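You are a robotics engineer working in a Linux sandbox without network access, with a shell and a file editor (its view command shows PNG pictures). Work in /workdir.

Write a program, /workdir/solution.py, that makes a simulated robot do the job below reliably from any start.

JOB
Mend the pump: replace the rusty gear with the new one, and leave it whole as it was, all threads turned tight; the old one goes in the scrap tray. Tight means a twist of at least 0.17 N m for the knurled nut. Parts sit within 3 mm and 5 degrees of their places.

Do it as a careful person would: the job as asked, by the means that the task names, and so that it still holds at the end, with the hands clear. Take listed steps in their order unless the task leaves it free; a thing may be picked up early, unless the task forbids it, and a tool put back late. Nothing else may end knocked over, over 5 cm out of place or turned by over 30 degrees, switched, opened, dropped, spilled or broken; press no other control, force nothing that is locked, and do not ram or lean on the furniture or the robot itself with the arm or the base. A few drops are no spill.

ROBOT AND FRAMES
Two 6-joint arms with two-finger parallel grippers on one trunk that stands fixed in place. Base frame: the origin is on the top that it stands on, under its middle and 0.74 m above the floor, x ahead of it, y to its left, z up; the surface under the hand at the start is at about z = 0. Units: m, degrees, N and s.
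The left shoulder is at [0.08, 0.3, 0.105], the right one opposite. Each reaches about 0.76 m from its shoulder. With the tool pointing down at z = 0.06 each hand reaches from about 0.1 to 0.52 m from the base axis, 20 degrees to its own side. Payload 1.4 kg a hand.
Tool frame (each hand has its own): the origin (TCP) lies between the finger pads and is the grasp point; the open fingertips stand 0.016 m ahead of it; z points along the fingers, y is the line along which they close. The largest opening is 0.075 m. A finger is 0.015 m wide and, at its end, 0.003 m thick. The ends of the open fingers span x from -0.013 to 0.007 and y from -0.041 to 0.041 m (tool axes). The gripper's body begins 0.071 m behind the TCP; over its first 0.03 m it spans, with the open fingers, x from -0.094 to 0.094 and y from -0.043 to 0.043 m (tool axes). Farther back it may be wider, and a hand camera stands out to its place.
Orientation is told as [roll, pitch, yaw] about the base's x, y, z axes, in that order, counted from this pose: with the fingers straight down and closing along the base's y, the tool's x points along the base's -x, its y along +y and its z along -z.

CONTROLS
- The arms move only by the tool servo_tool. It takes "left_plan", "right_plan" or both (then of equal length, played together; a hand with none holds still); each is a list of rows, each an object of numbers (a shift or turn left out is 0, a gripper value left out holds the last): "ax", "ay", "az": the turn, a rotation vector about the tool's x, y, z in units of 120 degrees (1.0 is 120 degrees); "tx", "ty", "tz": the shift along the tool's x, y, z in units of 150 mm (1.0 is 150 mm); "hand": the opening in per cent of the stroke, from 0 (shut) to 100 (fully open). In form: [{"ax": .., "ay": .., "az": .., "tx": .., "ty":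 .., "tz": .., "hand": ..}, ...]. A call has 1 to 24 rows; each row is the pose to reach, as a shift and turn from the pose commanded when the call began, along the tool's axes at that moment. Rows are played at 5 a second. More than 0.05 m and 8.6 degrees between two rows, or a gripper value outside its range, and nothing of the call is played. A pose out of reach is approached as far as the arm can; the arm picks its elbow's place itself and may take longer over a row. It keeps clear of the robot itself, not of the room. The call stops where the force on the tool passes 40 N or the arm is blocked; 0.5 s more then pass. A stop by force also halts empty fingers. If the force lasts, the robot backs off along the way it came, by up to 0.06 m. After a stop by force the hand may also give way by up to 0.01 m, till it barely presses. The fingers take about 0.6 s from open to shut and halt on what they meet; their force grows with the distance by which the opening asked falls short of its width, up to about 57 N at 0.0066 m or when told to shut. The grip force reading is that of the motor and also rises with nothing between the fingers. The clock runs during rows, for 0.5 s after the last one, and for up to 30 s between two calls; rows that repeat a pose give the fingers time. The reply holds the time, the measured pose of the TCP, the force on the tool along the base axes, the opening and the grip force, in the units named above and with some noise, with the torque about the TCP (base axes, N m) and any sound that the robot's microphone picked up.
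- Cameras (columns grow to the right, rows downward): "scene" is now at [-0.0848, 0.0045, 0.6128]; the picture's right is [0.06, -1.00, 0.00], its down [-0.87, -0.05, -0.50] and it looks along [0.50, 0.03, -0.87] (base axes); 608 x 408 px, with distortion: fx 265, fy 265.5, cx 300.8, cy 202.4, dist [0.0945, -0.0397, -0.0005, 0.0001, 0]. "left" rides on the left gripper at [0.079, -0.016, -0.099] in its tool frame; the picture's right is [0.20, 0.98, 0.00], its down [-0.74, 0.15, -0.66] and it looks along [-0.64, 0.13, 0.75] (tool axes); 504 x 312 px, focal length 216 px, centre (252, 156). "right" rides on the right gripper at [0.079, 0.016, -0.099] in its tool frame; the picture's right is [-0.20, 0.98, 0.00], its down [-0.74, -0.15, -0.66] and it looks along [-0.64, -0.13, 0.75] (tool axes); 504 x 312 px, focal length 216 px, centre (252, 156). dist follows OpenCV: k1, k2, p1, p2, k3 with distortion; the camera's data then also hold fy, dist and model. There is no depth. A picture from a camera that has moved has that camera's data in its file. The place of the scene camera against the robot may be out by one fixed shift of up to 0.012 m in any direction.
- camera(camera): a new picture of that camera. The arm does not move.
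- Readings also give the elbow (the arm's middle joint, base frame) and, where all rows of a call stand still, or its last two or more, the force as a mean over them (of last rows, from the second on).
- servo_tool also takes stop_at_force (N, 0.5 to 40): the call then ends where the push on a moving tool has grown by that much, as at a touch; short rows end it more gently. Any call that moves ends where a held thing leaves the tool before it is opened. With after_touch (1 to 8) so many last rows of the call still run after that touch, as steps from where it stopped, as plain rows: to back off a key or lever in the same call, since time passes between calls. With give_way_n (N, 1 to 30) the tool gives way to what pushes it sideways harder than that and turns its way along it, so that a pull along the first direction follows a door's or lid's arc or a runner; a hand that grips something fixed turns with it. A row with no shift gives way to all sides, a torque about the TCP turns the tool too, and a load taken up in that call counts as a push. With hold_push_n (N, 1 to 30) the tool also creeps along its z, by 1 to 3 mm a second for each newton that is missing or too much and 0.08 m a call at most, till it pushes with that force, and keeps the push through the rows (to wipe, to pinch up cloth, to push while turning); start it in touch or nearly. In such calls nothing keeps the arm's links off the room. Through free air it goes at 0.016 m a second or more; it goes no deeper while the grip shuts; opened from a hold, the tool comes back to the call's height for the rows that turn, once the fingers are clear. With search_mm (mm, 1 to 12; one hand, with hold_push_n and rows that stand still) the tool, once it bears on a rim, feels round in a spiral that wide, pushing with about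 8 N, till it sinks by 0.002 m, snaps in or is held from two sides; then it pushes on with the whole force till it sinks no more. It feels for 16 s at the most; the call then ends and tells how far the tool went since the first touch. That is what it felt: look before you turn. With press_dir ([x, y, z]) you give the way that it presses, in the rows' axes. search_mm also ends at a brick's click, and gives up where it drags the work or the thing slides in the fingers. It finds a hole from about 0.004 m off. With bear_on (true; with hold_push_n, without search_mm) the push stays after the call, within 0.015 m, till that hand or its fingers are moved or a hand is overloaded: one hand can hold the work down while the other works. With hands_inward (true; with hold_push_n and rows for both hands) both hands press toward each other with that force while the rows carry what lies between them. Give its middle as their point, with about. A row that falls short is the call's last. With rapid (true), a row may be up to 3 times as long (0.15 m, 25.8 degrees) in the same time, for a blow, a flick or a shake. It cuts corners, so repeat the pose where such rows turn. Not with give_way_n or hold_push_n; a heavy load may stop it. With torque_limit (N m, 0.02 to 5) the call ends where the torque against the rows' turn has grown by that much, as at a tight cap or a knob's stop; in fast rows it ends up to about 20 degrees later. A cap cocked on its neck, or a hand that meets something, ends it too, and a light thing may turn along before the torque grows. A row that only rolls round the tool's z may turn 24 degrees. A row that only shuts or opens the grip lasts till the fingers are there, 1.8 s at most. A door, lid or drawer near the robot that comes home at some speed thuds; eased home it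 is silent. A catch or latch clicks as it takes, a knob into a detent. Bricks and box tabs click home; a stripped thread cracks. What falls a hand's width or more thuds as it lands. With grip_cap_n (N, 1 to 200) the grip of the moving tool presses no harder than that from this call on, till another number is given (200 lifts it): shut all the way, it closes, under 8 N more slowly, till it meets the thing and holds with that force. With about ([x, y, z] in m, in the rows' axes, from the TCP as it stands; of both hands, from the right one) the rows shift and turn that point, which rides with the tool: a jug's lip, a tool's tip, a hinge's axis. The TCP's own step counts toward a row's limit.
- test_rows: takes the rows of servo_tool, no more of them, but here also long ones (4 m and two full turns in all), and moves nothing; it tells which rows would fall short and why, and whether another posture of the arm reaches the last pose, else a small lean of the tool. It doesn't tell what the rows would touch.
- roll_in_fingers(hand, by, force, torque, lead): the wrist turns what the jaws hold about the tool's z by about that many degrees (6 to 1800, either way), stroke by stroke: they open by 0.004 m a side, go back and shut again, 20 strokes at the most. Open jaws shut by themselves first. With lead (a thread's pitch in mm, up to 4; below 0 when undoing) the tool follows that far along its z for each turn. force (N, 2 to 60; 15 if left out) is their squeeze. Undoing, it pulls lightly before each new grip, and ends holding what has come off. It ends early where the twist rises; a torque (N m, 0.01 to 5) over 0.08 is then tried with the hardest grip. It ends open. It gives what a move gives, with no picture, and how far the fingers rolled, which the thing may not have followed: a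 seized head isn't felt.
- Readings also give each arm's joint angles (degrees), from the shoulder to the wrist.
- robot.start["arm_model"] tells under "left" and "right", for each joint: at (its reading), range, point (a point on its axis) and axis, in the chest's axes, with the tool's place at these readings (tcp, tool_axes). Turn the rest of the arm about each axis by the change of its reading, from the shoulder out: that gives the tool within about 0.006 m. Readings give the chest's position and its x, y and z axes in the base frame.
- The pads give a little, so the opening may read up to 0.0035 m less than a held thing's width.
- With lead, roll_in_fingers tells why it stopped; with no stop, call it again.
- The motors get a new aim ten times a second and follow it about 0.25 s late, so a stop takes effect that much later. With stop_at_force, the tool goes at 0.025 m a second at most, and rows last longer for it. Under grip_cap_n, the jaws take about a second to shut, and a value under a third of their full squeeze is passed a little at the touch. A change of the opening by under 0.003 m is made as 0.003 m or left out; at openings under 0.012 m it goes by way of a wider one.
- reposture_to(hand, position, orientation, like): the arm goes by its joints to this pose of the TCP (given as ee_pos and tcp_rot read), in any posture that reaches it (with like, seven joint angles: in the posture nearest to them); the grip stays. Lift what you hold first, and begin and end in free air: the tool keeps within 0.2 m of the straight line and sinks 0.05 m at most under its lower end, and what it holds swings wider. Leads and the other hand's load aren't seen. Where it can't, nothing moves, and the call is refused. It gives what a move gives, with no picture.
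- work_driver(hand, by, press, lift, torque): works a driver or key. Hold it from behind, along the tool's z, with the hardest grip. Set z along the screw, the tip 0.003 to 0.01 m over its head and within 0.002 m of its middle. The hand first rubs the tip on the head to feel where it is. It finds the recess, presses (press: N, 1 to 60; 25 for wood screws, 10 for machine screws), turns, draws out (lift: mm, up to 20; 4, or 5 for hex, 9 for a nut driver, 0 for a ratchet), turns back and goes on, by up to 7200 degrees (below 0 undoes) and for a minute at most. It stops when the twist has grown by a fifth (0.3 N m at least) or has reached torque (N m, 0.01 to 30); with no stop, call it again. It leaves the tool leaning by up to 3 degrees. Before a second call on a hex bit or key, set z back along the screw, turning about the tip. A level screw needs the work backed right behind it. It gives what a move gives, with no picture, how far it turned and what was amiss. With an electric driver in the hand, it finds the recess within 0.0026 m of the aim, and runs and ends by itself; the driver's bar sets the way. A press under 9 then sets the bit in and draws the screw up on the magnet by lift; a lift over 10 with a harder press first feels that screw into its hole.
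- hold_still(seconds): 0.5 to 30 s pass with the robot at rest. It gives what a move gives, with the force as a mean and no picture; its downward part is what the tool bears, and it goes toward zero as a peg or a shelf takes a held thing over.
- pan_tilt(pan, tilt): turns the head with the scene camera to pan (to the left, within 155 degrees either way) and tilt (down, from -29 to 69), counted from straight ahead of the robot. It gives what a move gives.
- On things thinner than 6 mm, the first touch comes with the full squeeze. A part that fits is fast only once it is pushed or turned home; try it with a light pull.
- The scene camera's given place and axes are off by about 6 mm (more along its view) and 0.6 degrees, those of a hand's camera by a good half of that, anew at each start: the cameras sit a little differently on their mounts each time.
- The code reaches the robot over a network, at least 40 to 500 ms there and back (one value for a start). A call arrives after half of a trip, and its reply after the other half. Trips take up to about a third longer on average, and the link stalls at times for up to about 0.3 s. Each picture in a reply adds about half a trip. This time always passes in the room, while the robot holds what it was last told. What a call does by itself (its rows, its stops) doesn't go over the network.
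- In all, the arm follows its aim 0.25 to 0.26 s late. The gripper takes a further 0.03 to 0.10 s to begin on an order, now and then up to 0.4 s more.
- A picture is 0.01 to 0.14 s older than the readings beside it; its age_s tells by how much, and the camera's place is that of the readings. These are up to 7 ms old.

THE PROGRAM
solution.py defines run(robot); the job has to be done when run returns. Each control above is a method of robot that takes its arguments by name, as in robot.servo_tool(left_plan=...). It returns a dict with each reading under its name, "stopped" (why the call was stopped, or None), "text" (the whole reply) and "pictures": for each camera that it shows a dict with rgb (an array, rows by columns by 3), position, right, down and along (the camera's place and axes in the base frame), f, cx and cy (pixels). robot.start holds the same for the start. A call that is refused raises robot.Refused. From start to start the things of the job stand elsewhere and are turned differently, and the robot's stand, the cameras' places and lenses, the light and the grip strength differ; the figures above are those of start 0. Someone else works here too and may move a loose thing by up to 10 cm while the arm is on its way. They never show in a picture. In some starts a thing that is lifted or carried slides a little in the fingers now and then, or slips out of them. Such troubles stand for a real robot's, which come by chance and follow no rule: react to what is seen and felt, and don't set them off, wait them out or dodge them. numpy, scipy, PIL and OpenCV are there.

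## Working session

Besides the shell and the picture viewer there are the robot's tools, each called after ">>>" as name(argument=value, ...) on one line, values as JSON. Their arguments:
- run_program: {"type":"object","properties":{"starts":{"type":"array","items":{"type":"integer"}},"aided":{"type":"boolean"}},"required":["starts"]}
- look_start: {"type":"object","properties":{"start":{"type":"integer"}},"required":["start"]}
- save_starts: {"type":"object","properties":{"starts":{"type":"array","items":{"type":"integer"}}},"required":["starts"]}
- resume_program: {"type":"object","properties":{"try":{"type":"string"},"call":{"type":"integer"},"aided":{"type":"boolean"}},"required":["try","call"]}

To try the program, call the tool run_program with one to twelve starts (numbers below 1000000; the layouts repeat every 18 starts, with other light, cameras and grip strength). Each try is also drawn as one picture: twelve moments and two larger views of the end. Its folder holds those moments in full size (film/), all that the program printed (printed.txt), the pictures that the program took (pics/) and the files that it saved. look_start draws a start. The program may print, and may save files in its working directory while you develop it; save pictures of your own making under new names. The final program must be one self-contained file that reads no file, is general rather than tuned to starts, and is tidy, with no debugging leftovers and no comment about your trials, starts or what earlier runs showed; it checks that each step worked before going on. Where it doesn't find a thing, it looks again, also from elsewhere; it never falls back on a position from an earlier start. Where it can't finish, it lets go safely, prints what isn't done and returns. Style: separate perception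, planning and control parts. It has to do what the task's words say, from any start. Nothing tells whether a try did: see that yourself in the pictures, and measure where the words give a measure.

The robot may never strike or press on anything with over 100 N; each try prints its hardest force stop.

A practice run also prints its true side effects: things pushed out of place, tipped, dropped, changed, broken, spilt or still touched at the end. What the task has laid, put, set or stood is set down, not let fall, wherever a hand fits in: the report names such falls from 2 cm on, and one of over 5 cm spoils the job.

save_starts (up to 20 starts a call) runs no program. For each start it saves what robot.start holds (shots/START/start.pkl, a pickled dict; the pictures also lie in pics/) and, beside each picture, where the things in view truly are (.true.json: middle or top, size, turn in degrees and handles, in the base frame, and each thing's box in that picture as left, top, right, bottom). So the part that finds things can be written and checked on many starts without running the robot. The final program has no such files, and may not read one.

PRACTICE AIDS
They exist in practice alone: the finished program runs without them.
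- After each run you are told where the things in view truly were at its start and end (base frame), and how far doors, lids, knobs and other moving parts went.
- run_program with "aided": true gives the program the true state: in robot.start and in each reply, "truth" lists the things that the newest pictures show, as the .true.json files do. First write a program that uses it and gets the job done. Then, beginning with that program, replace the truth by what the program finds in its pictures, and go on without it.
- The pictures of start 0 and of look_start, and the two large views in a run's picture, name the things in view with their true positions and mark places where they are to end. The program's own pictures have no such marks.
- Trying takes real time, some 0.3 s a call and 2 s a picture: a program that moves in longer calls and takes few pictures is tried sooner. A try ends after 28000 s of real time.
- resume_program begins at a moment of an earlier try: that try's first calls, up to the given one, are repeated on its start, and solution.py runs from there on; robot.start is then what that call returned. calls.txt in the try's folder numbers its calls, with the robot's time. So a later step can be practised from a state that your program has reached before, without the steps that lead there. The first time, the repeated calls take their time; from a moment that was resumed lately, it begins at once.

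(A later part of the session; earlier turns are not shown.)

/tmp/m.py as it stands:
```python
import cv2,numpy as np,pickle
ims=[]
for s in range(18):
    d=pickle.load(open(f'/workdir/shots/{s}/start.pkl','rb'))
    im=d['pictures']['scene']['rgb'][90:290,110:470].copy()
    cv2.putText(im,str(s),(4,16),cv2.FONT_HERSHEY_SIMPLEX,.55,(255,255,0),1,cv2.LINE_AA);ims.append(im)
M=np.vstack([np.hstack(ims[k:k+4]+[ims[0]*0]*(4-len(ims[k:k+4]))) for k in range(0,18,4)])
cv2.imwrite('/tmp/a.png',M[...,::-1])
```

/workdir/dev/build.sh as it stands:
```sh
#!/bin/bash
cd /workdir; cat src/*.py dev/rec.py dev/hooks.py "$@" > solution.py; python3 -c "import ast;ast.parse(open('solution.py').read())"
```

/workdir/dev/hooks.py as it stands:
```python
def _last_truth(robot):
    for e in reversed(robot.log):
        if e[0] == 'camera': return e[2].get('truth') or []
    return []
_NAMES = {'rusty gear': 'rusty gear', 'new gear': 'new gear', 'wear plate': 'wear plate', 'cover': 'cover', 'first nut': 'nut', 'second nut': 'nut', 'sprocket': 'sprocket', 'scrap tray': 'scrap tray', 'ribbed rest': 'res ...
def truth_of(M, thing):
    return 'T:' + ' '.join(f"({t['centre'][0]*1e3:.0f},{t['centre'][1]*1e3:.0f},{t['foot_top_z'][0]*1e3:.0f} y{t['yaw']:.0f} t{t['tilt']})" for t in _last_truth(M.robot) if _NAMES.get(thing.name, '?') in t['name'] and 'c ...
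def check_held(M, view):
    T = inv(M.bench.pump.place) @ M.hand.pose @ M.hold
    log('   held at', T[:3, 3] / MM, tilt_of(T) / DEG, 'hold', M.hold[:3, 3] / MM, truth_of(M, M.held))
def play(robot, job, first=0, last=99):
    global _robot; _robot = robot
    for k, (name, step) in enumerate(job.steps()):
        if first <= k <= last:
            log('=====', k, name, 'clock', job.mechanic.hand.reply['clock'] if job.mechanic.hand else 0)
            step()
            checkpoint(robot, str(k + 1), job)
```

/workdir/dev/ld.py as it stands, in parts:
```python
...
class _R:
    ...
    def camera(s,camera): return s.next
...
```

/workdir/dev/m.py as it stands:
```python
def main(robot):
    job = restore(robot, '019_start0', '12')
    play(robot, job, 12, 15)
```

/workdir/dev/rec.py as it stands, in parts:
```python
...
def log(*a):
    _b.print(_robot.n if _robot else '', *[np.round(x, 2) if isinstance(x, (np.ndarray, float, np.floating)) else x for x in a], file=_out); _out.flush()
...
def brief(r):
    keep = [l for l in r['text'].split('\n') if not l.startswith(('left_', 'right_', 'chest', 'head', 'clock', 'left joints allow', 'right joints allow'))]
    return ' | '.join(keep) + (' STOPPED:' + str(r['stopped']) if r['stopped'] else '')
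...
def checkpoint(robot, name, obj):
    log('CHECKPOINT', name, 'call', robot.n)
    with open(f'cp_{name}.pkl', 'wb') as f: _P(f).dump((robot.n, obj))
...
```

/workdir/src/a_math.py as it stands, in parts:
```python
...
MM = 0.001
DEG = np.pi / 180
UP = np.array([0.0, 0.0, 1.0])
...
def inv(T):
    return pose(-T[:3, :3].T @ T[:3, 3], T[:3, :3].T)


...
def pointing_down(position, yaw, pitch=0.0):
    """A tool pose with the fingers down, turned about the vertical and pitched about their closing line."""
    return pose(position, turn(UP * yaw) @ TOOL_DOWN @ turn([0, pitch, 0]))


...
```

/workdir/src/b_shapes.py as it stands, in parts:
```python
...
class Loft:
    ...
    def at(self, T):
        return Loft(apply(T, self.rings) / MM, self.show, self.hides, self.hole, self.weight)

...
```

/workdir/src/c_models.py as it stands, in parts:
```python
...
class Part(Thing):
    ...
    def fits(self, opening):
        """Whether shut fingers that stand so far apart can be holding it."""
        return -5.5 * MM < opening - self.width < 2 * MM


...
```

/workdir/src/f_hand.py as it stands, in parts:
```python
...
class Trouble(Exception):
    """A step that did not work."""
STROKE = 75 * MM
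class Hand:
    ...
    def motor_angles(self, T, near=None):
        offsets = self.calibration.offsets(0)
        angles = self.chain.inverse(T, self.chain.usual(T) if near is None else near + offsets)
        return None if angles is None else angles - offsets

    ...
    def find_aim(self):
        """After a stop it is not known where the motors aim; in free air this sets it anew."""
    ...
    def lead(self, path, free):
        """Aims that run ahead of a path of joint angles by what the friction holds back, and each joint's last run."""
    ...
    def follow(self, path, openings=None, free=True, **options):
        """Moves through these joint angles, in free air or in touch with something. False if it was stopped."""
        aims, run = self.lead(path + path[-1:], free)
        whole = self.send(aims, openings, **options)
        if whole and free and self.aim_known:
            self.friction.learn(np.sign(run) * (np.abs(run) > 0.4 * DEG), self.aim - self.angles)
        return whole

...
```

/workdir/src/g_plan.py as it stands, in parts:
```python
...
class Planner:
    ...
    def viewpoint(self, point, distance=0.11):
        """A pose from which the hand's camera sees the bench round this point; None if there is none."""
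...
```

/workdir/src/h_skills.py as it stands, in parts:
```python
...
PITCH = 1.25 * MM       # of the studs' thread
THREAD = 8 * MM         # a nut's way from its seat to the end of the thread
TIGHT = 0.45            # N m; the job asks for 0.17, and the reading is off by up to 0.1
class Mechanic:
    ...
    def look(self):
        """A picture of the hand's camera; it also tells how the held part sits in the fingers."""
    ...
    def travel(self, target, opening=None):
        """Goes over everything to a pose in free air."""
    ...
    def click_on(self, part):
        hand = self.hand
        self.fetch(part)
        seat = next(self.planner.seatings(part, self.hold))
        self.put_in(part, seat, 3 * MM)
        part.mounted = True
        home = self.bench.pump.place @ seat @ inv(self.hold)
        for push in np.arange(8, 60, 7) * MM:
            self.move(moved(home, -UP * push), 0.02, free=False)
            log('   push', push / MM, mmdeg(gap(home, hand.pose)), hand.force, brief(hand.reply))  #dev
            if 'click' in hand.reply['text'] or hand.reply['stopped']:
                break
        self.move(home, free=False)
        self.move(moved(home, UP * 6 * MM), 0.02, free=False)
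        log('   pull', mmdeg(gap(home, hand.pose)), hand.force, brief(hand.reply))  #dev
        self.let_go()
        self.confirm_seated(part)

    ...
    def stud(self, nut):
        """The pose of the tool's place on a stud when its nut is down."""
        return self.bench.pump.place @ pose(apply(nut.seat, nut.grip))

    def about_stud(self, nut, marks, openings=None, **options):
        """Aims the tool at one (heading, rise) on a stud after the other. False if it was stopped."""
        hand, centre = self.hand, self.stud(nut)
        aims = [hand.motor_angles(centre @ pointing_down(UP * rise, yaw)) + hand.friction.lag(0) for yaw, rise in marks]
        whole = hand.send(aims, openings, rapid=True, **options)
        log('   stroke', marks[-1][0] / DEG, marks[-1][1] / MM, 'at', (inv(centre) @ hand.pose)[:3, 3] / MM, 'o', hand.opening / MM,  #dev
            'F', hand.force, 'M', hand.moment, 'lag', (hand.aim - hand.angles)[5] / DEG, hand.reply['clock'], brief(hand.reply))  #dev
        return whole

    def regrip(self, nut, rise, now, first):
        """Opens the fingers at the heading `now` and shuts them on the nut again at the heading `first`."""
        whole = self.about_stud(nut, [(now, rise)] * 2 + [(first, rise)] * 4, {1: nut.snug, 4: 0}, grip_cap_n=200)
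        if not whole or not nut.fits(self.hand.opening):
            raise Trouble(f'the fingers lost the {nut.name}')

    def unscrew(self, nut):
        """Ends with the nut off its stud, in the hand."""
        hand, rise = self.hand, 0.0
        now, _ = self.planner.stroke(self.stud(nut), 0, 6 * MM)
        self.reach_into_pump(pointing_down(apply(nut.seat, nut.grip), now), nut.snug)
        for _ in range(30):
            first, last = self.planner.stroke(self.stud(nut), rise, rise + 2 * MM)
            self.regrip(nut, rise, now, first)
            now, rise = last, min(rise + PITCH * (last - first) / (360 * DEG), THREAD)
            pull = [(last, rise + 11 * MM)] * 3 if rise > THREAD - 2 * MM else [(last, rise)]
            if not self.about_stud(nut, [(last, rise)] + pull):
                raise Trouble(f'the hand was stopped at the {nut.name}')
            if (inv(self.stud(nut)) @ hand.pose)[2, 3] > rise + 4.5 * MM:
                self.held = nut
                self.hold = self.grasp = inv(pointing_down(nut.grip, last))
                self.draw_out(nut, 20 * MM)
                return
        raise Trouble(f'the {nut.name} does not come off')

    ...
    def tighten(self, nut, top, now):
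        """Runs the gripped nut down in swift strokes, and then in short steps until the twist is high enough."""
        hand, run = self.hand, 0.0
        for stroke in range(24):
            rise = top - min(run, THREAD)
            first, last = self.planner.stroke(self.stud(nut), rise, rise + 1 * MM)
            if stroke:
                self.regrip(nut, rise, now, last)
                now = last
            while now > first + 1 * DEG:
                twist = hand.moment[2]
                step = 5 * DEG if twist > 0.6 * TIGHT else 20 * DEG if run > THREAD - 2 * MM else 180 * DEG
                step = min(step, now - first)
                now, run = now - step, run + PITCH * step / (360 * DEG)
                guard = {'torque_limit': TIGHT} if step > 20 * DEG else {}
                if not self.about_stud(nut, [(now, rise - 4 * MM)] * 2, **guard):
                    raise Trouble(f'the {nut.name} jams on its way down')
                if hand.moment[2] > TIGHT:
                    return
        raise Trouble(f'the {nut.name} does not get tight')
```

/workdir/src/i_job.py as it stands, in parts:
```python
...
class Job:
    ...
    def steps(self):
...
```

>>> resume_program(try="019_start0", call=260, aided=true)

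```text
start 0: the program crashed; ended at 471 s after 19 calls; force stops 0; side effects: op nut0 is still touched; picture: runs/021_start0/film.png
truly, at the start (base frame, m): new gear middle [0.226, -0.095, 0.018], turned 155.0 degrees; brass wear plate middle [0.34, 0.15, 0.049], turned -90.0 degrees; pump cover middle [0.34, 0.15, 0.062], turned -90.0 degrees; knurled nut middle [0.34, 0.2, 0.073], turned -90.0 degrees; knurled nut middle [0.34, 0.1, 0.073], turned -90.0 degrees; drive sprocket middle [0.34, 0.165, 0.079], turned -90.0 degrees; scrap tray top [0.36, -0.16, 0.004], turned -90.0 degrees; ribbed rest middle [0.37, 0.385, 0.009], turned -90.0 degrees; scrap tray middle [0.36, -0.16, 0.015], turned -90.0 degrees; leaflet middle [0.578, 0.244, 0.133], turned -85.0 degrees
truly, at the end (base frame, m): long drive gear middle [0.341, 0.165, 0.056], turned -91.0 degrees; brass wear plate middle [0.34, 0.15, 0.049], turned -90.0 degrees; pump cover middle [0.341, 0.15, 0.062], turned -90.0 degrees; knurled nut middle [0.34, 0.2, 0.08], turned 90.0 degrees; knurled nut middle [0.176, 0.109, 0.012], turned -81.0 degrees; drive sprocket middle [0.222, 0.155, 0.006], turned -90.0 degrees; rusty gear middle [0.33, -0.144, 0.022], turned -4.0 degrees; scrap tray top [0.36, -0.16, 0.004], turned -90.0 degrees; ribbed rest middle [0.37, 0.385, 0.009], turned -90.0 degrees; leaflet middle [0.578, 0.244, 0.133], turned -85.0 degrees; scrap tray middle [0.36, -0.16, 0.015], turned -90.0 degrees
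Traceback (most recent call last):
  File "solution.py", line 1827, in run
    try: main(rec)
         ~~~~^^^^^
  File "solution.py", line 1872, in main
    play(robot, job, 12, 15)
    ~~~~^^^^^^^^^^^^^^^^^^^^
  File "solution.py", line 1868, in play
    step()
    ~~~~^^
  File "solution.py", line 1741, in screw_on
    self.tighten(nut, self.height_in_pump() - nut.seat[2, 3], last)
    ~~~~~~~~~~~~^^^^^^^^^^^^^^^^^^^^^^^^^^^^^^^^^^^^^^^^^^^^^^^^^^^
  File "solution.py", line 1754, in tighten
    self.regrip(nut, rise, now, last)
    ~~~~~~~~~~~^^^^^^^^^^^^^^^^^^^^^^
  File "solution.py", line 1714, in regrip
    raise Trouble(f'the fingers lost the {nut.name}')
<run_path>.Trouble: the fingers lost the first nut
```

```bash
cd /workdir; cut -c1-200 runs/021_start0/log.txt
```

```text
260 ===== 12 screw on the first nut clock 441.9
261 travelled 12 rows [-1.12 -1.12 -3.23 -0.24  0.68 -0.27]
262    spot first nut 0.6 [235.94  91.22   0.18  -0.76] [ 0.5   0.62 -0.18 -0.    0.    0.09] T:(235,96,0 y69 t0) (176,109,0 y-81 t0)
264    spot first nut 0.62 [236.37  90.31  -0.95  -0.46] [ 0.43 -0.91 -1.13  0.03  0.08  0.3 ] T:(235,96,0 y69 t0) (176,109,0 y-81 t0)
265    settled [ 0.19 -0.66  0.91 -0.11  0.01  0.02] 1
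266 at grip [-0.14 -0.02 -0.78  0.14  0.23 -0.01]
267 closed on first nut 25.0 57.3
269    in hand first nut 0.49 [-0.28  0.23 -0.17  0.04 -0.08  0.23] 0.49 [-0.05  0.21 -0.63  0.11 -0.27  0.62]
269    held at [-102.9   -58.68   13.24] 0.83 hold [ 0.19  0.2  28.01] T:(237,95,15 y69 t1) (176,109,0 y-81 t0)
271 travelled 33 rows [-0.2  -0.2   0.87 -0.24 -0.05 -0.12]
272    in hand first nut 0.53 [-0.44  0.19  0.04  0.09  0.04  0.1 ] 0.54 [-0.65  0.22  0.36  0.16  0.13  0.26]
272    held at [ 0.25 50.48 88.42] 0.12 hold [ 0.03  0.16 28.22] T:(341,200,92 y-171 t1) (176,109,0 y-81 t0)
272    pump 0.6 [-0.27 -0.57 -0.35 -0.21  0.04 -0.02]
274    in hand first nut 0.51 [-0.37  0.21  0.02  0.04  0.06  0.18] 0.52 [-0.52  0.27  0.27  0.1   0.19  0.48]
274    held at [-0.29 50.75 78.84] 0.12 hold [ 0.11  0.18 28.2 ] T:(340,200,81 y-170 t1) (176,109,0 y-81 t0)
274    pump 0.61 [-0.09 -0.55 -0.11 -0.18 -0.09  0.02]
275    settled [ 0.18 -0.27  1.26 -0.31 -0.13  0.05] 1
276    down 67.5 [-0.19  0.64  6.24  0.25  0.23  0.02] [ 0.2 -0.8  0.9] 
277    down 65.5 [ 0.11  0.72  5.94  0.18 -0.17  0.02] [ 4.6 -1.3  1. ] 
278    stroke -109.49 1.94 at [ 0.49 -0.34  6.67] o 24.7 F [0.6 0.5 1.5] M [-0.19 -0.01  0.07] lag -0.81 467.6 
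279    stroke 70.23 5.32 at [ -8.32 -19.61  13.81] o 0.0 F [-1.2 -5.   1.1] M [ 0.06 -0.08 -0.08] lag 0.59 471.0 
```

```bash
cd /workdir
python3 - <<'E'
p='src/h_skills.py'; s=open(p).read()
i=s.index("    def about_stud"); j=s.index("    def unscrew")
s=s[:i]+'''    def about_stud(self, nut, marks, openings=None, **options):
        """Leads the tool through one (heading, rise) on a stud after the other; `openings` go by the marks' numbers.
        False if it was stopped."""
        hand, centre = self.hand, self.stud(nut)
        points, rows = [marks[0]], [0]
        for before, mark in zip(marks, marks[1:]):
            points += list(np.linspace(before, mark, int(abs(mark[0] - before[0]) / (22.6 * DEG)) + 2)[1:])
            rows.append(len(points) - 1)
        path = [hand.motor_angles(centre @ pointing_down(UP * rise + self.trim, yaw)) for yaw, rise in points]
        openings = {rows[number]: opening for number, opening in (openings or {}).items()}
        whole = hand.follow(path, openings, free=False, rapid=True, **options)
        log('   stroke', marks[-1][0] / DEG, marks[-1][1] / MM, 'at', (inv(centre) @ hand.pose)[:3, 3] / MM, 'o', hand.opening / MM,  #dev
            'F', hand.force, 'M', hand.moment, 'lag', (hand.aim - hand.angles)[5] / DEG, hand.reply['clock'], brief(hand.reply))  #dev
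        return whole

    def regrip(self, nut, rise, now, first):
        """Opens the fingers at the heading `now` and shuts them on the nut again at the heading `first`."""
        whole = self.about_stud(nut, [(now, rise)] * 3 + [(first, rise)] * 5, {0: nut.snug, 5: 0})
        if not whole or not nut.fits(self.hand.opening):
            raise Trouble(f'the fingers lost the {nut.name}')
        error = (inv(self.stud(nut)) @ self.hand.pose)[:3, 3] - UP * rise
        self.trim = np.clip(self.trim - 0.5 * error, -4 * MM, 4 * MM)

'''+s[j:]
s=s.replace("""            pull = [(last, rise + 11 * MM)] * 3 if rise > THREAD - 2 * MM else [(last, rise)]
            if not self.about_stud(nut, [(last, rise)] + pull):""","""            pull = [(last, rise + 7 * MM)] * 2 if rise > THREAD - 2 * MM else []
            if not self.about_stud(nut, [(first, rise), (last, rise)] + pull):""")
s=s.replace("""                now, run = now - step, run + PITCH * step / (360 * DEG)
                guard = {'torque_limit': TIGHT} if step > 20 * DEG else {}
                if not self.about_stud(nut, [(now, rise - 4 * MM)] * 2, **guard):
                    raise Trouble(f'the {nut.name} jams on its way down')
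""","""                guard = {'torque_limit': TIGHT} if step > 20 * DEG else {}
                if not self.about_stud(nut, [(now, rise - 2 * MM), (now - step, rise - 3 * MM)], **guard):
                    raise Trouble(f'the {nut.name} jams on its way down')
                now, run = now - step, run + PITCH * step / (360 * DEG)
""")
s=s.replace("        hand, rise = self.hand, 0.0\n","        hand, rise, self.trim = self.hand, 0.0, np.zeros(3)\n")
s=s.replace("        hand, run = self.hand, 0.0\n","        hand, run, self.trim = self.hand, 0.0, np.zeros(3)\n")
open(p,'w').write(s)
E
dev/build.sh dev/m.py
```

```text
(no output)
```

>>> resume_program(try="019_start0", call=260, aided=true)

```text
start 0: the program ran to its end; ended at 750 s after 164 calls; force stops 0; side effects: none; picture: runs/022_start0/film.png
truly, at the start (base frame, m): new gear middle [0.226, -0.095, 0.018], turned 155.0 degrees; brass wear plate middle [0.34, 0.15, 0.049], turned -90.0 degrees; pump cover middle [0.34, 0.15, 0.062], turned -90.0 degrees; knurled nut middle [0.34, 0.2, 0.073], turned -90.0 degrees; knurled nut middle [0.34, 0.1, 0.073], turned -90.0 degrees; drive sprocket middle [0.34, 0.165, 0.079], turned -90.0 degrees; scrap tray top [0.36, -0.16, 0.004], turned -90.0 degrees; ribbed rest middle [0.37, 0.385, 0.009], turned -90.0 degrees; scrap tray middle [0.36, -0.16, 0.015], turned -90.0 degrees; leaflet middle [0.578, 0.244, 0.133], turned -85.0 degrees
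truly, at the end (base frame, m): long drive gear middle [0.34, 0.165, 0.056], turned -90.0 degrees; brass wear plate middle [0.34, 0.15, 0.049], turned -90.0 degrees; pump cover middle [0.341, 0.15, 0.062], turned -90.0 degrees; knurled nut middle [0.34, 0.2, 0.073], turned 169.0 degrees; knurled nut middle [0.34, 0.1, 0.073], turned 19.0 degrees; drive sprocket middle [0.34, 0.165, 0.079], turned -90.0 degrees; rusty gear middle [0.33, -0.144, 0.022], turned -4.0 degrees; scrap tray top [0.36, -0.16, 0.004], turned -90.0 degrees; ribbed rest middle [0.37, 0.385, 0.009], turned -90.0 degrees; leaflet middle [0.578, 0.244, 0.133], turned -85.0 degrees; scrap tray middle [0.36, -0.16, 0.015], turned -90.0 degrees
```

```bash
cd /workdir; tail -n +14 runs/022_start0/log.txt | grep -v 'in hand' | cut -c1-170
```

```text
274    held at [ 0.11 51.27 79.25] 0.25 hold [-0.19  0.   27.28] T:(340,201,81 y-171 t1) (176,109,0 y-81 t0)
274    pump 0.6 [-0.33 -0.56 -0.14 -0.17 -0.04  0.03]
277    settled [ 0.02  0.19  0.31  0.06  0.08 -0.03] 3
278    down 67.5 [ 0.42  0.97  5.27  0.45 -0.09 -0.07] [1.8 0.7 2.3] 
279    down 65.5 [ 0.23  0.78  5.37  0.31 -0.04 -0.03] [ 0.8 -1.1  2.9] 
280    stroke -109.49 2.37 at [ 0.72 -0.56  5.04] o 25.0 F [ 6.6 -1.6  2.6] M [0.05 0.51 0.04] lag -0.01 469.8 
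281    stroke 70.21 4.75 at [0.76 2.06 7.46] o 24.7 F [ 4.6 -2.8  0.8] M [0.1  0.07 0.  ] lag 0.73 473.8 
282    stroke -109.79 1.75 at [ 0.22 -1.65  7.74] o 24.7 F [ 6.1 -1.6  5.4] M [0.04 0.68 0.11] lag -0.12 476.4 
283    stroke 70.21 4.12 at [0.54 0.45 6.06] o 24.7 F [ 4.2 -1.5 -0.8] M [ 0.18  0.35 -0.09] lag 0.35 480.4 
284    stroke -109.79 1.12 at [ 0.81 -0.55  6.33] o 24.7 F [ 5.3 -1.1  4. ] M [-0.11  0.29  0.05] lag -0.25 483.0 
285    stroke 70.21 3.5 at [0.36 0.87 4.35] o 24.7 F [ 1.9 -1.9  0.3] M [ 0.11  0.13 -0.04] lag 0.66 487.0 
286    stroke -109.79 0.5 at [ 0.71 -0.86  4.53] o 24.7 F [5.  0.3 3.8] M [-0.16  0.25  0.07] lag -0.31 489.6 
287    stroke 70.21 2.87 at [ 0.14 -0.15  3.45] o 24.7 F [ 3.9 -1.9  1.1] M [ 0.12  0.31 -0.08] lag 0.29 493.8 
288    stroke -109.79 -0.13 at [ 0.72 -0.35  3.71] o 24.7 F [2.4 0.4 3.6] M [0.04 0.43 0.14] lag -0.27 496.4 
289    stroke 70.21 2.25 at [-0.73 -2.74  2.16] o 24.7 F [ 3.4 -1.   1.2] M [ 0.03 -0.27 -0.02] lag 0.35 500.4 
290    stroke -109.79 -0.75 at [1.62 2.26 2.9 ] o 24.5 F [ 5.  -0.6  3.6] M [-0.12  0.46  0.1 ] lag -0.22 503.0 
291    stroke 70.21 1.62 at [-0.03 -0.62  1.97] o 24.2 F [ 4.3 -1.5  0.5] M [ 0.24  0.44 -0.11] lag 0.64 507.0 
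292    stroke -109.79 -1.38 at [1.42 1.56 2.61] o 23.3 F [ 3.  -1.   3.8] M [-0.03  0.47  0.08] lag -0.33 509.8 
293    stroke 70.21 1.0 at [ 0.28 -0.02  0.78] o 23.5 F [ 4.4 -1.4  1. ] M [ 0.17  0.11 -0.08] lag 0.63 514.0 
294    stroke -109.79 -2.0 at [1.05 0.15 0.82] o 23.5 F [ 5.3 -1.2  4.3] M [0.04 0.61 0.09] lag 0.01 516.6 
295    stroke 70.21 0.37 at [ 1.08  2.08 -0.42] o 23.3 F [ 3.  -1.9  0.8] M [ 0.08  0.1  -0.07] lag 0.74 520.6 
296    stroke -109.79 -2.63 at [ 0.26 -2.26 -0.17] o 23.3 F [ 5.5 -1.4  3.4] M [-0.01  0.54  0.09] lag -0.16 523.1 
297    stroke 70.21 -0.25 at [ 0.47  0.97 -0.64] o 23.5 F [ 0.5 -1.7 -0.1] M [ 0.17  0.13 -0.08] lag 0.76 527.1 
298    stroke -109.79 -3.25 at [ 0.54 -0.95 -0.38] o 23.5 F [ 4.2 -0.4  2.7] M [-0.19  0.26  0.07] lag -0.55 530.1 
299    stroke 70.21 -0.88 at [-0.13 -0.53 -1.23] o 23.5 F [ 3.  -0.9  1.4] M [ 0.29  0.26 -0.05] lag 0.34 534.3 
300    stroke 50.21 -3.88 at [-0.39 -0.66 -1.39] o 23.5 F [-3.9  1.2  0. ] M [0.16 0.14 0.15] lag -0.66 535.5 
301    stroke 30.21 -3.88 at [-0.5  -0.34 -1.49] o 23.5 F [-2.9  2.4  0.1] M [-0.07  0.11  0.13] lag -0.69 536.6 
302    stroke 10.21 -3.88 at [-0.75 -0.39 -1.31] o 23.5 F [-3.5  2.4 -0.4] M [-0.06 -0.09  0.12] lag -0.6 537.8 
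303    stroke -9.79 -3.88 at [-0.65  0.18 -1.34] o 23.5 F [-5.5  3.1 -0.4] M [-0.28 -0.12  0.1 ] lag -0.47 539.0 
304    stroke -29.79 -3.88 at [-0.52 -0.08 -1.61] o 23.5 F [-1.7  2.6  4.4] M [-0.17 -0.13  0.11] lag -0.28 540.1 
305    stroke -49.79 -3.88 at [ 0.06  0.86 -1.07] o 23.5 F [ 4.6 -0.7  2.8] M [-0.03  0.05  0.09] lag -0.49 541.3 
306    stroke -69.79 -3.88 at [ 0.25  0.56 -0.98] o 23.5 F [ 6.  -1.1  2.8] M [0.   0.42 0.09] lag -0.19 542.5 
307    stroke -89.79 -3.88 at [ 0.92  0.8  -0.75] o 23.5 F [ 5.7 -0.6  5. ] M [-0.27  0.36  0.07] lag -0.18 543.6 
308    stroke -109.79 -3.88 at [ 0.94  0.33 -0.99] o 23.5 F [ 6.1 -0.2  3.5] M [-0.07  0.41  0.11] lag -0.45 544.8 
309    stroke 70.21 -1.5 at [-0.52 -1.83 -1.61] o 23.3 F [ 3.1 -1.5  0.6] M [ 0.09 -0.13 -0.04] lag 0.66 549.0 
310    stroke 50.21 -4.5 at [-1.   -1.15 -1.97] o 23.3 F [-5.2  1.9  0.1] M [-0.11 -0.27  0.14] lag -0.57 550.2 
311    stroke 30.21 -4.5 at [-1.67 -0.37 -1.77] o 23.3 F [-4.   1.7  0.7] M [-0.13  0.09  0.09] lag -0.78 551.4 
312    stroke 10.21 -4.5 at [-1.74  0.02 -1.89] o 23.3 F [-4.9  4.   0. ] M [-0.27 -0.08  0.1 ] lag -0.48 552.5 
313    stroke -9.79 -4.5 at [-1.64  0.67 -1.71] o 23.3 F [-3.2  3.1  1.3] M [-0.37 -0.14  0.09] lag -0.51 553.7 
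314    stroke -29.79 -4.5 at [-1.51  1.02 -1.61] o 23.3 F [1.2 2.7 5.6] M [-0.41  0.11  0.11] lag -0.35 554.9 
315    stroke -49.79 -4.5 at [-0.73  2.06 -1.26] o 23.3 F [ 6.4 -0.5  4.6] M [-0.08  0.54  0.11] lag 0.01 556.0 
316    stroke -69.79 -4.5 at [-0.08  2.05 -0.89] o 23.3 F [5.1 0.2 4.4] M [-0.23  0.34  0.06] lag -0.32 557.2 
317    stroke -89.79 -4.5 at [ 0.51  1.71 -1.01] o 23.3 F [ 1.9 -1.8  4.2] M [0.18 0.48 0.15] lag 0.01 558.5 
318    stroke -109.79 -4.5 at [ 1.35  1.46 -0.87] o 23.3 F [ 6.7 -1.7  3.5] M [0.27 0.56 0.08] lag 0.02 559.6 
319    stroke 70.21 -2.13 at [-0.2  -0.91 -1.43] o 23.3 F [ 3.7 -1.8  1. ] M [ 0.21  0.2  -0.08] lag 0.48 563.6 
320    stroke 50.21 -5.13 at [-0.48 -0.74 -1.68] o 23.3 F [-5.3  1.4  1.5] M [ 0.06 -0.05  0.16] lag -0.83 564.8 
321    stroke 30.21 -5.13 at [-0.54  0.07 -2.07] o 23.3 F [-3.3 -0.1  3.4] M [0.03 0.22 0.51] lag -2.7 566.0 
325    pump 0.56 [-0.48  0.65 -0.52  0.14  0.21  0.12]
325    rise first nut -0.97 0.17 0.53 T:(340,200,61 y169 t0) (176,109,0 y-81 t0)
325 CHECKPOINT 13 call 325
325 ===== 13 screw on the second nut clock 569.3
326 travelled 15 rows [-0.11 -1.24 -0.36 -0.41  0.21 -0.02]
327    spot second nut 0.65 [177.11 104.33   1.49  -0.84] [ 0.37  0.62 -0.02 -0.04 -0.02 -0.04] T:(340,200,61 y169 t0) (176,109,0 y-81 t0)
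329    spot second nut 0.63 [176.88 103.46   0.3   -0.82] [-0.23 -0.87 -1.19 -0.01  0.03  0.02] T:(340,200,61 y169 t0) (176,109,0 y-81 t0)
330    settled [ 0.04 -0.64  0.88 -0.2   0.09 -0.07] 1
331 at grip [-0.73  0.02 -0.3  -0.14  0.13 -0.03]
332 closed on second nut 25.0 57.0
334    held at [-162.41  -45.38   12.9 ] 0.61 hold [-0.68 -0.04 27.38] T:(340,200,61 y169 t0) (178,108,12 y-82 t1)
336 travelled 28 rows [-0.67 -2.61  1.11 -0.54  0.11  0.02]
337    held at [  0.88 -46.72  88.35] 1.26 hold [-1.13  0.01 27.42] T:(340,200,61 y169 t0) (341,103,89 y39 t1)
337    pump 0.57 [-0.43 -0.37  0.13 -0.15  0.43  0.09]
339    held at [  1.46 -49.07  78.26] 0.35 hold [-0.85  0.05 27.35] T:(340,200,61 y169 t0) (342,101,80 y39 t1)
339    pump 0.58 [-0.2  -1.1   0.16 -0.14  0.34  0.04]
342    settled [-0.48  0.02 -0.04  0.08  0.26  0.13] 3
343    down 67.5 [-0.43  0.49  6.31  0.07  0.27 -0.03] [-0.2 -0.4  2.2] 
344    down 65.5 [-0.19  0.27  6.54 -0.06 -0.11  0.07] [ 5.9 -3.   2.6] 
345    stroke -125.49 3.54 at [ 0.26 -0.38  6.43] o 24.7 F [ 3.5 -3.7  2.2] M [0.19 0.06 0.09] lag -0.28 596.7 
346    stroke 54.45 5.91 at [0.41 1.21 8.25] o 24.7 F [ 3.8 -2.6  2.3] M [-0.03  0.   -0.05] lag 0.55 600.9 
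347    stroke -125.55 2.91 at [-0.76 -1.69  8.23] o 24.7 F [ 4.1 -3.1  4.8] M [-0.03  0.19  0.08] lag -0.57 603.5 
348    stroke 54.45 5.29 at [-0.58 -0.39  6.14] o 24.7 F [ 2.7 -2.1  1.1] M [ 0.08  0.   -0.05] lag 0.74 607.7 
349    stroke -125.55 2.29 at [ 0.35 -0.29  6.33] o 24.7 F [ 3.9 -3.1  3.8] M [0.11 0.26 0.09] lag -0.24 610.4 
350    stroke 54.45 4.66 at [0.54 1.42 4.65] o 24.7 F [ 3.  -2.6  1.4] M [ 0.12 -0.01 -0.02] lag 0.82 614.4 
351    stroke -125.55 1.66 at [-0.94 -1.99  4.83] o 24.7 F [ 4.9 -4.2  3.7] M [0.21 0.13 0.01] lag -0.15 617.0 
352    stroke 54.45 4.04 at [-0.67 -0.5   4.34] o 24.7 F [ 3.8 -3.1  1.6] M [ 0.09  0.05 -0.06] lag 0.54 621.0 
353    stroke -125.55 1.04 at [ 0.27 -0.09  4.62] o 24.7 F [ 4.1 -2.3  3.7] M [0.28 0.34 0.1 ] lag -0.32 624.2 
354    stroke 54.45 3.41 at [-0.68 -0.8   4.03] o 24.7 F [ 3.8 -3.1  0.3] M [ 0.02 -0.06 -0.04] lag 0.78 628.4 
355    stroke -125.55 0.41 at [0.58 0.39 4.32] o 24.7 F [ 5.3 -2.7  2.3] M [-0.03  0.18  0.1 ] lag -0.51 631.6 
356    stroke 54.45 2.79 at [-0.65 -0.78  3.75] o 24.7 F [ 3.6 -2.1  1. ] M [ 0.11  0.03 -0.08] lag 0.58 635.8 
357    stroke -125.55 -0.21 at [ 0.19 -0.09  3.81] o 24.7 F [ 5.3 -3.1  3.6] M [0.21 0.33 0.11] lag -0.01 638.5 
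358    stroke 54.45 2.16 at [0.56 0.92 2.45] o 24.5 F [ 2.6 -1.3  0.6] M [-0.06  0.01 -0.1 ] lag 0.63 642.6 
359    stroke -125.55 -0.84 at [-0.5  -1.41  2.63] o 24.5 F [ 3.4 -3.5  4.5] M [ 0.06 -0.06  0.07] lag -0.61 645.2 
360    stroke 54.45 1.54 at [0.46 0.71 1.43] o 24.2 F [ 4.2 -3.5  1.1] M [ 0.1   0.15 -0.07] lag 0.52 649.4 
361    stroke -125.55 -1.46 at [-0.49 -1.5   1.72] o 24.2 F [ 2.9 -2.3  1.9] M [0.03 0.   0.03] lag -0.48 652.4 
362    stroke 54.45 0.91 at [ 0.78  1.21 -0.44] o 24.2 F [ 1.7 -0.8  0.5] M [ 0.06  0.12 -0.07] lag 0.7 656.6 
363    stroke -125.55 -2.09 at [-1.38 -2.41  0.2 ] o 23.3 F [ 2.2 -1.6  0.5] M [-0.11 -0.17  0.05] lag -0.79 659.9 
364    stroke 54.45 0.29 at [-0.72 -0.3   0.63] o 23.3 F [ 3.3 -2.3  0.7] M [ 0.12  0.04 -0.05] lag 0.39 664.1 
365    stroke 34.45 -2.71 at [-0.86 -0.75  0.29] o 23.3 F [-4.5  3.6  0. ] M [-0.08 -0.04  0.12] lag -0.61 665.3 
366    stroke 14.45 -2.71 at [-0.8  -0.05  0.17] o 23.3 F [-4.8  4.  -0.2] M [-0.17 -0.12  0.12] lag -0.57 666.5 
367    stroke -5.55 -2.71 at [-0.99  0.14  0.26] o 23.3 F [-5.9  5.2  0.1] M [-0.22 -0.22  0.12] lag -0.51 667.6 
368    stroke -25.55 -2.71 at [-1.06  0.11  0.46] o 23.3 F [-5.2  5.5  0.2] M [-0.24 -0.21  0.14] lag -0.66 668.8 
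369    stroke -45.55 -2.71 at [-0.68  0.57  0.35] o 23.3 F [-3.5  3.9  2.4] M [-0.16 -0.28  0.12] lag -0.55 670.0 
370    stroke -65.55 -2.71 at [-0.73 -0.02  0.82] o 23.3 F [ 5.8 -3.2  3.5] M [0.07 0.31 0.11] lag -0.42 671.1 
371    stroke -85.55 -2.71 at [-0.57 -0.28  0.82] o 23.3 F [ 3.4 -1.6  1.3] M [0.08 0.12 0.15] lag -0.76 672.3 
372    stroke -105.55 -2.71 at [-0.2  -0.22  1.16] o 23.3 F [ 6.1 -5.3  4.6] M [0.22 0.16 0.14] lag -0.42 673.5 
373    stroke -125.55 -2.71 at [-0.09 -0.51  0.9 ] o 23.3 F [ 3.8 -3.2  2.4] M [-0.17 -0.05  0.11] lag -0.69 674.7 
374    stroke 54.45 -0.34 at [-0.42 -0.2  -0.38] o 23.3 F [ 1.7 -1.9 -0.1] M [ 0.02 -0.12 -0.08] lag 0.53 678.9 
375    stroke 34.45 -3.34 at [-0.85 -0.66 -0.61] o 23.3 F [-5.2  3.3 -0.2] M [0.14 0.14 0.08] lag -0.75 680.0 
376    stroke 14.45 -3.34 at [-0.9  -0.24 -0.75] o 23.3 F [-5.7  5.6  0.2] M [-0.45 -0.19  0.14] lag -0.51 681.2 
377    stroke -5.55 -3.34 at [-0.98 -0.45 -0.54] o 23.3 F [1.3 0.3 1.5] M [ 0.28 -0.07  0.12] lag -0.41 682.4 
378    stroke -25.55 -3.34 at [-0.75  0.3  -0.64] o 23.3 F [-5.1  4.  -0.3] M [0.   0.14 0.07] lag -0.65 683.5 
379    stroke -45.55 -3.34 at [-0.68 -0.24 -0.83] o 23.3 F [ 2.  -0.2  5.2] M [-0.09 -0.13  0.08] lag -0.74 684.7 
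380    stroke -65.55 -3.34 at [-0.44 -0.2  -0.21] o 23.3 F [ 5.1 -2.6  2.6] M [0.07 0.26 0.14] lag -0.7 685.9 
381    stroke -85.55 -3.34 at [-0.09 -0.15 -0.2 ] o 23.3 F [ 3.3 -2.4  2.4] M [ 0.02 -0.3   0.1 ] lag -0.85 687.0 
382    stroke -105.55 -3.34 at [-0.18 -0.23 -0.14] o 23.3 F [ 5.2 -3.1  2.6] M [0.25 0.17 0.1 ] lag -0.62 688.2 
383    stroke -125.55 -3.34 at [ 0.02 -0.5  -0.09] o 23.3 F [ 4.6 -2.   3.3] M [0.21 0.1  0.12] lag -0.44 689.4 
384    stroke 54.45 -0.96 at [-0.22  0.01 -0.19] o 23.3 F [ 4.1 -3.6  0.9] M [ 0.19  0.18 -0.07] lag 0.7 693.6 
385    stroke 34.45 -3.96 at [-0.83 -0.55 -0.7 ] o 23.3 F [-3.9  2.4  0.5] M [0.12 0.07 0.22] lag -1.25 694.8 
386    stroke 14.45 -3.96 at [-0.64 -0.13 -0.72] o 23.3 F [-4.8  2.5  0.4] M [-0.07 -0.08  0.5 ] lag -2.81 696.0 
390    pump 0.53 [-0.88 -0.6   0.33 -0.17  0.21 -0.  ]
390    rise second nut -1.2 0.28 0.54 T:(340,200,61 y169 t0) (340,100,61 y19 t0)
390 CHECKPOINT 14 call 390
390 ===== 14 click on the sprocket clock 699.5
391 travelled 14 rows [ 0.74 -1.25 -0.61 -0.1   0.02  0.15]
392    spot sprocket 0.41 [223.14 151.77   3.42  -0.95] [ 0.23 -1.2  -0.84  0.   -0.01 -0.02] T:(222,155,0 y-90 t0)
394    spot sprocket 0.42 [222.97 150.91   2.82  -0.55] [-0.16 -0.86 -0.59 -0.02  0.01  0.4 ] T:(222,155,0 y-90 t0)
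395    settled [ 0.02 -0.48  0.54 -0.38 -0.08 -0.14] 1
396 at grip [ 0.21 -0.12  0.35  0.01 -0.01 -0.07]
397 closed on sprocket 33.1 56.7
399    held at [-117.18    2.9    14.39] 0.94 hold [ 0.1  -0.04 15.87] T:(222,153,12 y-90 t0)
400 travelled 12 rows [-0.05 -1.03  0.6  -0.29 -0.01 -0.11]
401    held at [  0.06  16.25 101.6 ] 0.18 hold [ 0.25 -0.03 15.67] T:(340,164,100 y-91 t1)
401    pump 0.54 [-0.3   0.92  0.5  -0.04  0.19 -0.05]
403    held at [ 0.31 14.79 90.3 ] 0.27 hold [ 0.39 -0.05 15.69] T:(340,164,89 y-90 t1)
403    pump 0.55 [ 0.46 -0.22  0.39 -0.14  0.06  0.02]
407    settled [ 0.16 -0.33 -1.04  0.15  0.18 -0.16] 3
408    down 80.0 [ 0.23  1.12  5.01  0.25 -0.14 -0.13] [0.3 0.5 1. ] 
409    down 73.0 [-0.24  0.7   2.52  0.08 -0.14 -0.03] [ 3.1 -0.3  7. ] 
410    push 8.0 [-0.27  0.59  2.21  0.05 -0.44 -0.13] [ 4.7 -2.1 10.6] 
411    push 15.0 [-0.11  1.    1.53 -0.15 -0.89  0.02] [ 2.9 -3.2 14. ] 
412    push 22.0 [ 0.09  1.28  1.13 -0.35 -1.38 -0.08] [ 1.2 -2.4 18.1] 
413    push 29.0 [-0.2   1.4   0.54 -0.99 -2.44  0.42] [-3.8  0.5 18.9] 
414    push 36.0 [-0.46  1.52 -0.35 -1.04 -2.53  0.26] [-4.3 -0.2 21.2] heard: snap
415    push 43.0 [-1.49  2.34 -2.17 -0.9  -2.39  0.22] [-2.7 -1.  25.9] 
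416    push 50.0 [-1.56  2.9  -5.48 -0.81 -2.6   0.3 ] [-3.2 -0.7 28.5] 
417    push 57.0 [-1.66  2.84 -6.66 -1.16 -3.03  0.16] [-6.7 -0.8 31. ] 
419    pull [-0.42  2.07  0.8   0.63  0.03  0.08] [-4.6  2.9 -4.7] 
423    pump 0.52 [-0.22  0.    1.01 -0.2   0.18 -0.02]
423    rise sprocket -0.69 0.4 0.46 T:(340,165,74 y-90 t0)
423 CHECKPOINT 15 call 423
423 ===== 15 move clear clock 747.6
424 travelled 9 rows [-0.17 -0.55  0.3  -0.12  0.23  0.21]
424 CHECKPOINT 16 call 424
```

```bash
cd /workdir
python3 - <<'E'
p='src/h_skills.py'; s=open(p).read()
s=s.replace("if 'click' in hand.reply['text'] or hand.reply['stopped']:","if 'snap' in hand.reply['text'] or hand.reply['stopped']:")
open(p,'w').write(s)
E
cat >> dev/hooks.py <<'E'
def play_on(robot, job, first=0, last=99):
    """Nominal run with crude retries, to see what the troubles look like."""
    global _robot; _robot = robot; M = job.mechanic
    import traceback
    for k, (name, step) in enumerate(job.steps()):
        if first <= k <= last:
            log('=====', k, name, 'clock', M.hand.reply['clock'] if M.hand else 0)
            try: step()
            except Trouble as t:
                log('TROUBLE', t, traceback.format_exc()[-600:]); checkpoint(robot, 'trouble', job); print('TROUBLE at', k, name, t)
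                if isinstance(t, Slipped):
                    part, M.held = M.held, None; at = (M.hand.pose @ M.hold)[:3, 3]; log('slip at', at / MM)
                    M.hand.look(); log(truth_of(M, part)); M.hand.find_aim()
                    M.travel(M.planner.viewpoint(np.r_[at[:2], 0]), STROKE); M.hand.look(); log(truth_of(M, part))
                    robot.camera(camera='scene'); log(truth_of(M, part))
                return
            checkpoint(robot, str(k + 1), job)
E
cat > dev/m.py <<'E'
def main(robot):
    play_on(robot, Job(robot))
E
dev/build.sh dev/m.py
```

```text
(no output)
```

>>> run_program(starts=[1,3,4,5,7,9], aided=true)

```text
start 1: the program ran to its end; ended at 925 s after 413 calls; force stops 0; side effects: none; picture: runs/023_start1/film.png
truly, at the start (base frame, m): new gear middle [0.427, 0.154, 0.018], turned 35.0 degrees; brass wear plate middle [0.34, 0.15, 0.049], turned -90.0 degrees; pump cover middle [0.34, 0.15, 0.062], turned -90.0 degrees; knurled nut middle [0.34, 0.2, 0.073], turned -90.0 degrees; knurled nut middle [0.34, 0.1, 0.073], turned -90.0 degrees; drive sprocket middle [0.34, 0.165, 0.079], turned -90.0 degrees; scrap tray top [0.244, -0.094, 0.004], turned -7.0 degrees; ribbed rest middle [0.37, 0.385, 0.009], turned -90.0 degrees; leaflet middle [0.628, 0.184, 0.133], turned -96.0 degrees; scrap tray middle [0.244, -0.094, 0.015], turned -7.0 degrees
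truly, at the end (base frame, m): long drive gear middle [0.34, 0.165, 0.056], turned -90.0 degrees; brass wear plate middle [0.34, 0.15, 0.049], turned -90.0 degrees; pump cover middle [0.34, 0.15, 0.062], turned -90.0 degrees; knurled nut middle [0.34, 0.2, 0.073], turned 146.0 degrees; knurled nut middle [0.34, 0.1, 0.073], turned -3.0 degrees; drive sprocket middle [0.34, 0.165, 0.079], turned -90.0 degrees; rusty gear middle [0.235, -0.062, 0.022], turned -39.0 degrees; scrap tray top [0.244, -0.094, 0.004], turned -7.0 degrees; ribbed rest middle [0.37, 0.385, 0.009], turned -90.0 degrees; leaflet middle [0.628, 0.184, 0.133], turned -96.0 degrees; scrap tray middle [0.244, -0.094, 0.015], turned -7.0 degrees

start 3: the program ran to its end; ended at 802 s after 396 calls; force stops 0; side effects: none; picture: runs/023_start3/film.png
truly, at the start (base frame, m): new gear middle [0.25, 0.02, 0.018], turned -172.0 degrees; brass wear plate middle [0.34, 0.15, 0.049], turned -90.0 degrees; pump cover middle [0.34, 0.15, 0.062], turned -90.0 degrees; knurled nut middle [0.34, 0.2, 0.073], turned -90.0 degrees; knurled nut middle [0.34, 0.1, 0.073], turned -90.0 degrees; drive sprocket middle [0.34, 0.165, 0.079], turned -90.0 degrees; scrap tray top [0.36, -0.16, 0.004], turned -90.0 degrees; ribbed rest middle [0.37, 0.385, 0.009], turned -90.0 degrees; scrap tray middle [0.36, -0.16, 0.015], turned -90.0 degrees; leaflet middle [0.62, 0.153, 0.133], turned -86.0 degrees
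truly, at the end (base frame, m): long drive gear middle [0.34, 0.165, 0.056], turned -90.0 degrees; brass wear plate middle [0.34, 0.15, 0.049], turned -90.0 degrees; pump cover middle [0.341, 0.15, 0.062], turned -90.0 degrees; knurled nut middle [0.34, 0.2, 0.073], turned 165.0 degrees; knurled nut middle [0.34, 0.1, 0.073], turned 18.0 degrees; drive sprocket middle [0.34, 0.165, 0.079], turned -90.0 degrees; rusty gear middle [0.328, -0.142, 0.022], turned -4.0 degrees; scrap tray top [0.36, -0.16, 0.004], turned -90.0 degrees; ribbed rest middle [0.37, 0.385, 0.009], turned -90.0 degrees; leaflet middle [0.62, 0.153, 0.133], turned -86.0 degrees; scrap tray middle [0.36, -0.16, 0.015], turned -90.0 degrees

start 4: the program ran to its end; ended at 780 s after 397 calls; force stops 0; side effects: none; picture: runs/023_start4/film.png
truly, at the start (base frame, m): new gear middle [0.414, 0.114, 0.018], turned 41.0 degrees; brass wear plate middle [0.29, 0.15, 0.049], turned -90.0 degrees; pump cover middle [0.29, 0.15, 0.062], turned -90.0 degrees; knurled nut middle [0.29, 0.2, 0.073], turned -90.0 degrees; knurled nut middle [0.29, 0.1, 0.073], turned -90.0 degrees; drive sprocket middle [0.29, 0.165, 0.079], turned -90.0 degrees; scrap tray top [0.178, -0.09, 0.004], turned -86.0 degrees; ribbed rest middle [0.32, 0.385, 0.009], turned -90.0 degrees; leaflet middle [0.574, 0.225, 0.133], turned -86.0 degrees; scrap tray middle [0.178, -0.09, 0.015], turned -86.0 degrees
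truly, at the end (base frame, m): long drive gear middle [0.29, 0.165, 0.056], turned -89.0 degrees; brass wear plate middle [0.29, 0.15, 0.049], turned -90.0 degrees; pump cover middle [0.291, 0.15, 0.062], turned -90.0 degrees; knurled nut middle [0.29, 0.2, 0.073], turned 145.0 degrees; knurled nut middle [0.29, 0.1, 0.073], turned -180.0 degrees; drive sprocket middle [0.29, 0.165, 0.079], turned -90.0 degrees; rusty gear middle [0.147, -0.079, 0.022], turned -53.0 degrees; scrap tray top [0.178, -0.09, 0.004], turned -86.0 degrees; ribbed rest middle [0.32, 0.385, 0.009], turned -90.0 degrees; leaflet middle [0.574, 0.225, 0.133], turned -86.0 degrees; scrap tray middle [0.178, -0.09, 0.015], turned -86.0 degrees

start 5: the program ran to its end; ended at 399 s after 182 calls; force stops 0; side effects: none; picture: runs/023_start5/film.png
truly, at the start (base frame, m): new gear middle [0.239, 0.238, 0.018], turned -14.0 degrees; brass wear plate middle [0.34, 0.15, 0.049], turned -90.0 degrees; pump cover middle [0.34, 0.15, 0.062], turned -90.0 degrees; knurled nut middle [0.34, 0.2, 0.073], turned -90.0 degrees; knurled nut middle [0.34, 0.1, 0.073], turned -90.0 degrees; drive sprocket middle [0.34, 0.165, 0.079], turned -90.0 degrees; scrap tray top [0.36, -0.16, 0.004], turned -90.0 degrees; ribbed rest middle [0.37, 0.385, 0.009], turned -90.0 degrees; scrap tray middle [0.36, -0.16, 0.015], turned -90.0 degrees; leaflet middle [0.616, 0.18, 0.133], turned -94.0 degrees
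truly, at the end (base frame, m): long drive gear middle [0.34, 0.165, 0.056], turned -90.0 degrees; new gear middle [0.2, 0.323, 0.018], turned -10.0 degrees; brass wear plate middle [0.408, 0.385, 0.02], turned -90.0 degrees; pump cover middle [0.328, 0.385, 0.028], turned -90.0 degrees; knurled nut middle [0.228, 0.093, 0.012], turned 71.0 degrees; knurled nut middle [0.169, 0.141, 0.012], turned 102.0 degrees; drive sprocket middle [0.227, 0.151, 0.006], turned -90.0 degrees; rusty gear middle [0.331, -0.145, 0.022], turned -2.0 degrees; scrap tray top [0.36, -0.16, 0.004], turned -90.0 degrees; ribbed rest middle [0.37, 0.385, 0.009], turned -90.0 degrees; scrap tray middle [0.36, -0.16, 0.015], turned -90.0 degrees; leaflet middle [0.616, 0.18, 0.133], turned -94.0 degrees
TROUBLE at 9 put in the new gear the fingers missed the new gear

start 7: the program ran to its end; ended at 113 s after 62 calls; force stops 0; side effects: none; picture: runs/023_start7/film.png
truly, at the start (base frame, m): new gear middle [0.38, 0.1, 0.018], turned 161.0 degrees; brass wear plate middle [0.29, 0.15, 0.049], turned -90.0 degrees; pump cover middle [0.29, 0.15, 0.062], turned -90.0 degrees; knurled nut middle [0.29, 0.2, 0.073], turned -90.0 degrees; knurled nut middle [0.29, 0.1, 0.073], turned -90.0 degrees; drive sprocket middle [0.29, 0.165, 0.079], turned -90.0 degrees; scrap tray top [0.31, -0.16, 0.004], turned -90.0 degrees; leaflet middle [0.527, 0.274, 0.133], turned -88.0 degrees; ribbed rest middle [0.32, 0.385, 0.009], turned -90.0 degrees; scrap tray middle [0.31, -0.16, 0.015], turned -90.0 degrees
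truly, at the end (base frame, m): pump cover middle [0.29, 0.15, 0.062], turned -90.0 degrees; knurled nut middle [0.29, 0.2, 0.073], turned -90.0 degrees; drive sprocket middle [0.29, 0.165, 0.079], turned -90.0 degrees; scrap tray top [0.31, -0.16, 0.004], turned -90.0 degrees; scrap tray middle [0.31, -0.16, 0.015], turned -90.0 degrees
TROUBLE at 2 find the new gear the new gear is not to be found

start 9: the program ran to its end; ended at 385 s after 139 calls; force stops 0; side effects: op nut1 is still touched; picture: runs/023_start9/film.png
truly, at the start (base frame, m): new gear middle [0.286, -0.159, 0.018], turned 51.0 degrees; brass wear plate middle [0.34, 0.05, 0.049], turned -90.0 degrees; pump cover middle [0.34, 0.05, 0.062], turned -90.0 degrees; knurled nut middle [0.34, 0.1, 0.073], turned -90.0 degrees; knurled nut middle [0.34, 0.0, 0.073], turned -90.0 degrees; drive sprocket middle [0.34, 0.065, 0.079], turned -90.0 degrees; scrap tray top [0.36, -0.26, 0.004], turned -90.0 degrees; ribbed rest middle [0.37, 0.285, 0.009], turned -90.0 degrees; scrap tray middle [0.36, -0.26, 0.015], turned -90.0 degrees; leaflet middle [0.623, 0.087, 0.133], turned -91.0 degrees
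truly, at the end (base frame, m): long drive gear middle [0.34, 0.065, 0.056], turned -90.0 degrees; new gear middle [0.286, -0.159, 0.018], turned 51.0 degrees; brass wear plate middle [0.34, 0.05, 0.049], turned -90.0 degrees; pump cover middle [0.34, 0.05, 0.062], turned -90.0 degrees; knurled nut middle [0.237, -0.008, 0.012], turned 99.0 degrees; knurled nut middle [0.34, 0.0, 0.081], turned -93.0 degrees; drive sprocket middle [0.227, 0.05, 0.006], turned -90.0 degrees; scrap tray top [0.36, -0.26, 0.004], turned -90.0 degrees; scrap tray middle [0.36, -0.26, 0.015], turned -90.0 degrees; leaflet middle [0.623, 0.087, 0.133], turned -91.0 degrees; ribbed rest middle [0.37, 0.285, 0.009], turned -90.0 degrees
TROUBLE at 5 take off the second nut the second nut does not come off
```

```bash
cd /workdir; ls runs | tail -8
```

```text
021_start0
022_start0
023_start1
023_start3
023_start4
023_start5
023_start7
023_start9
```

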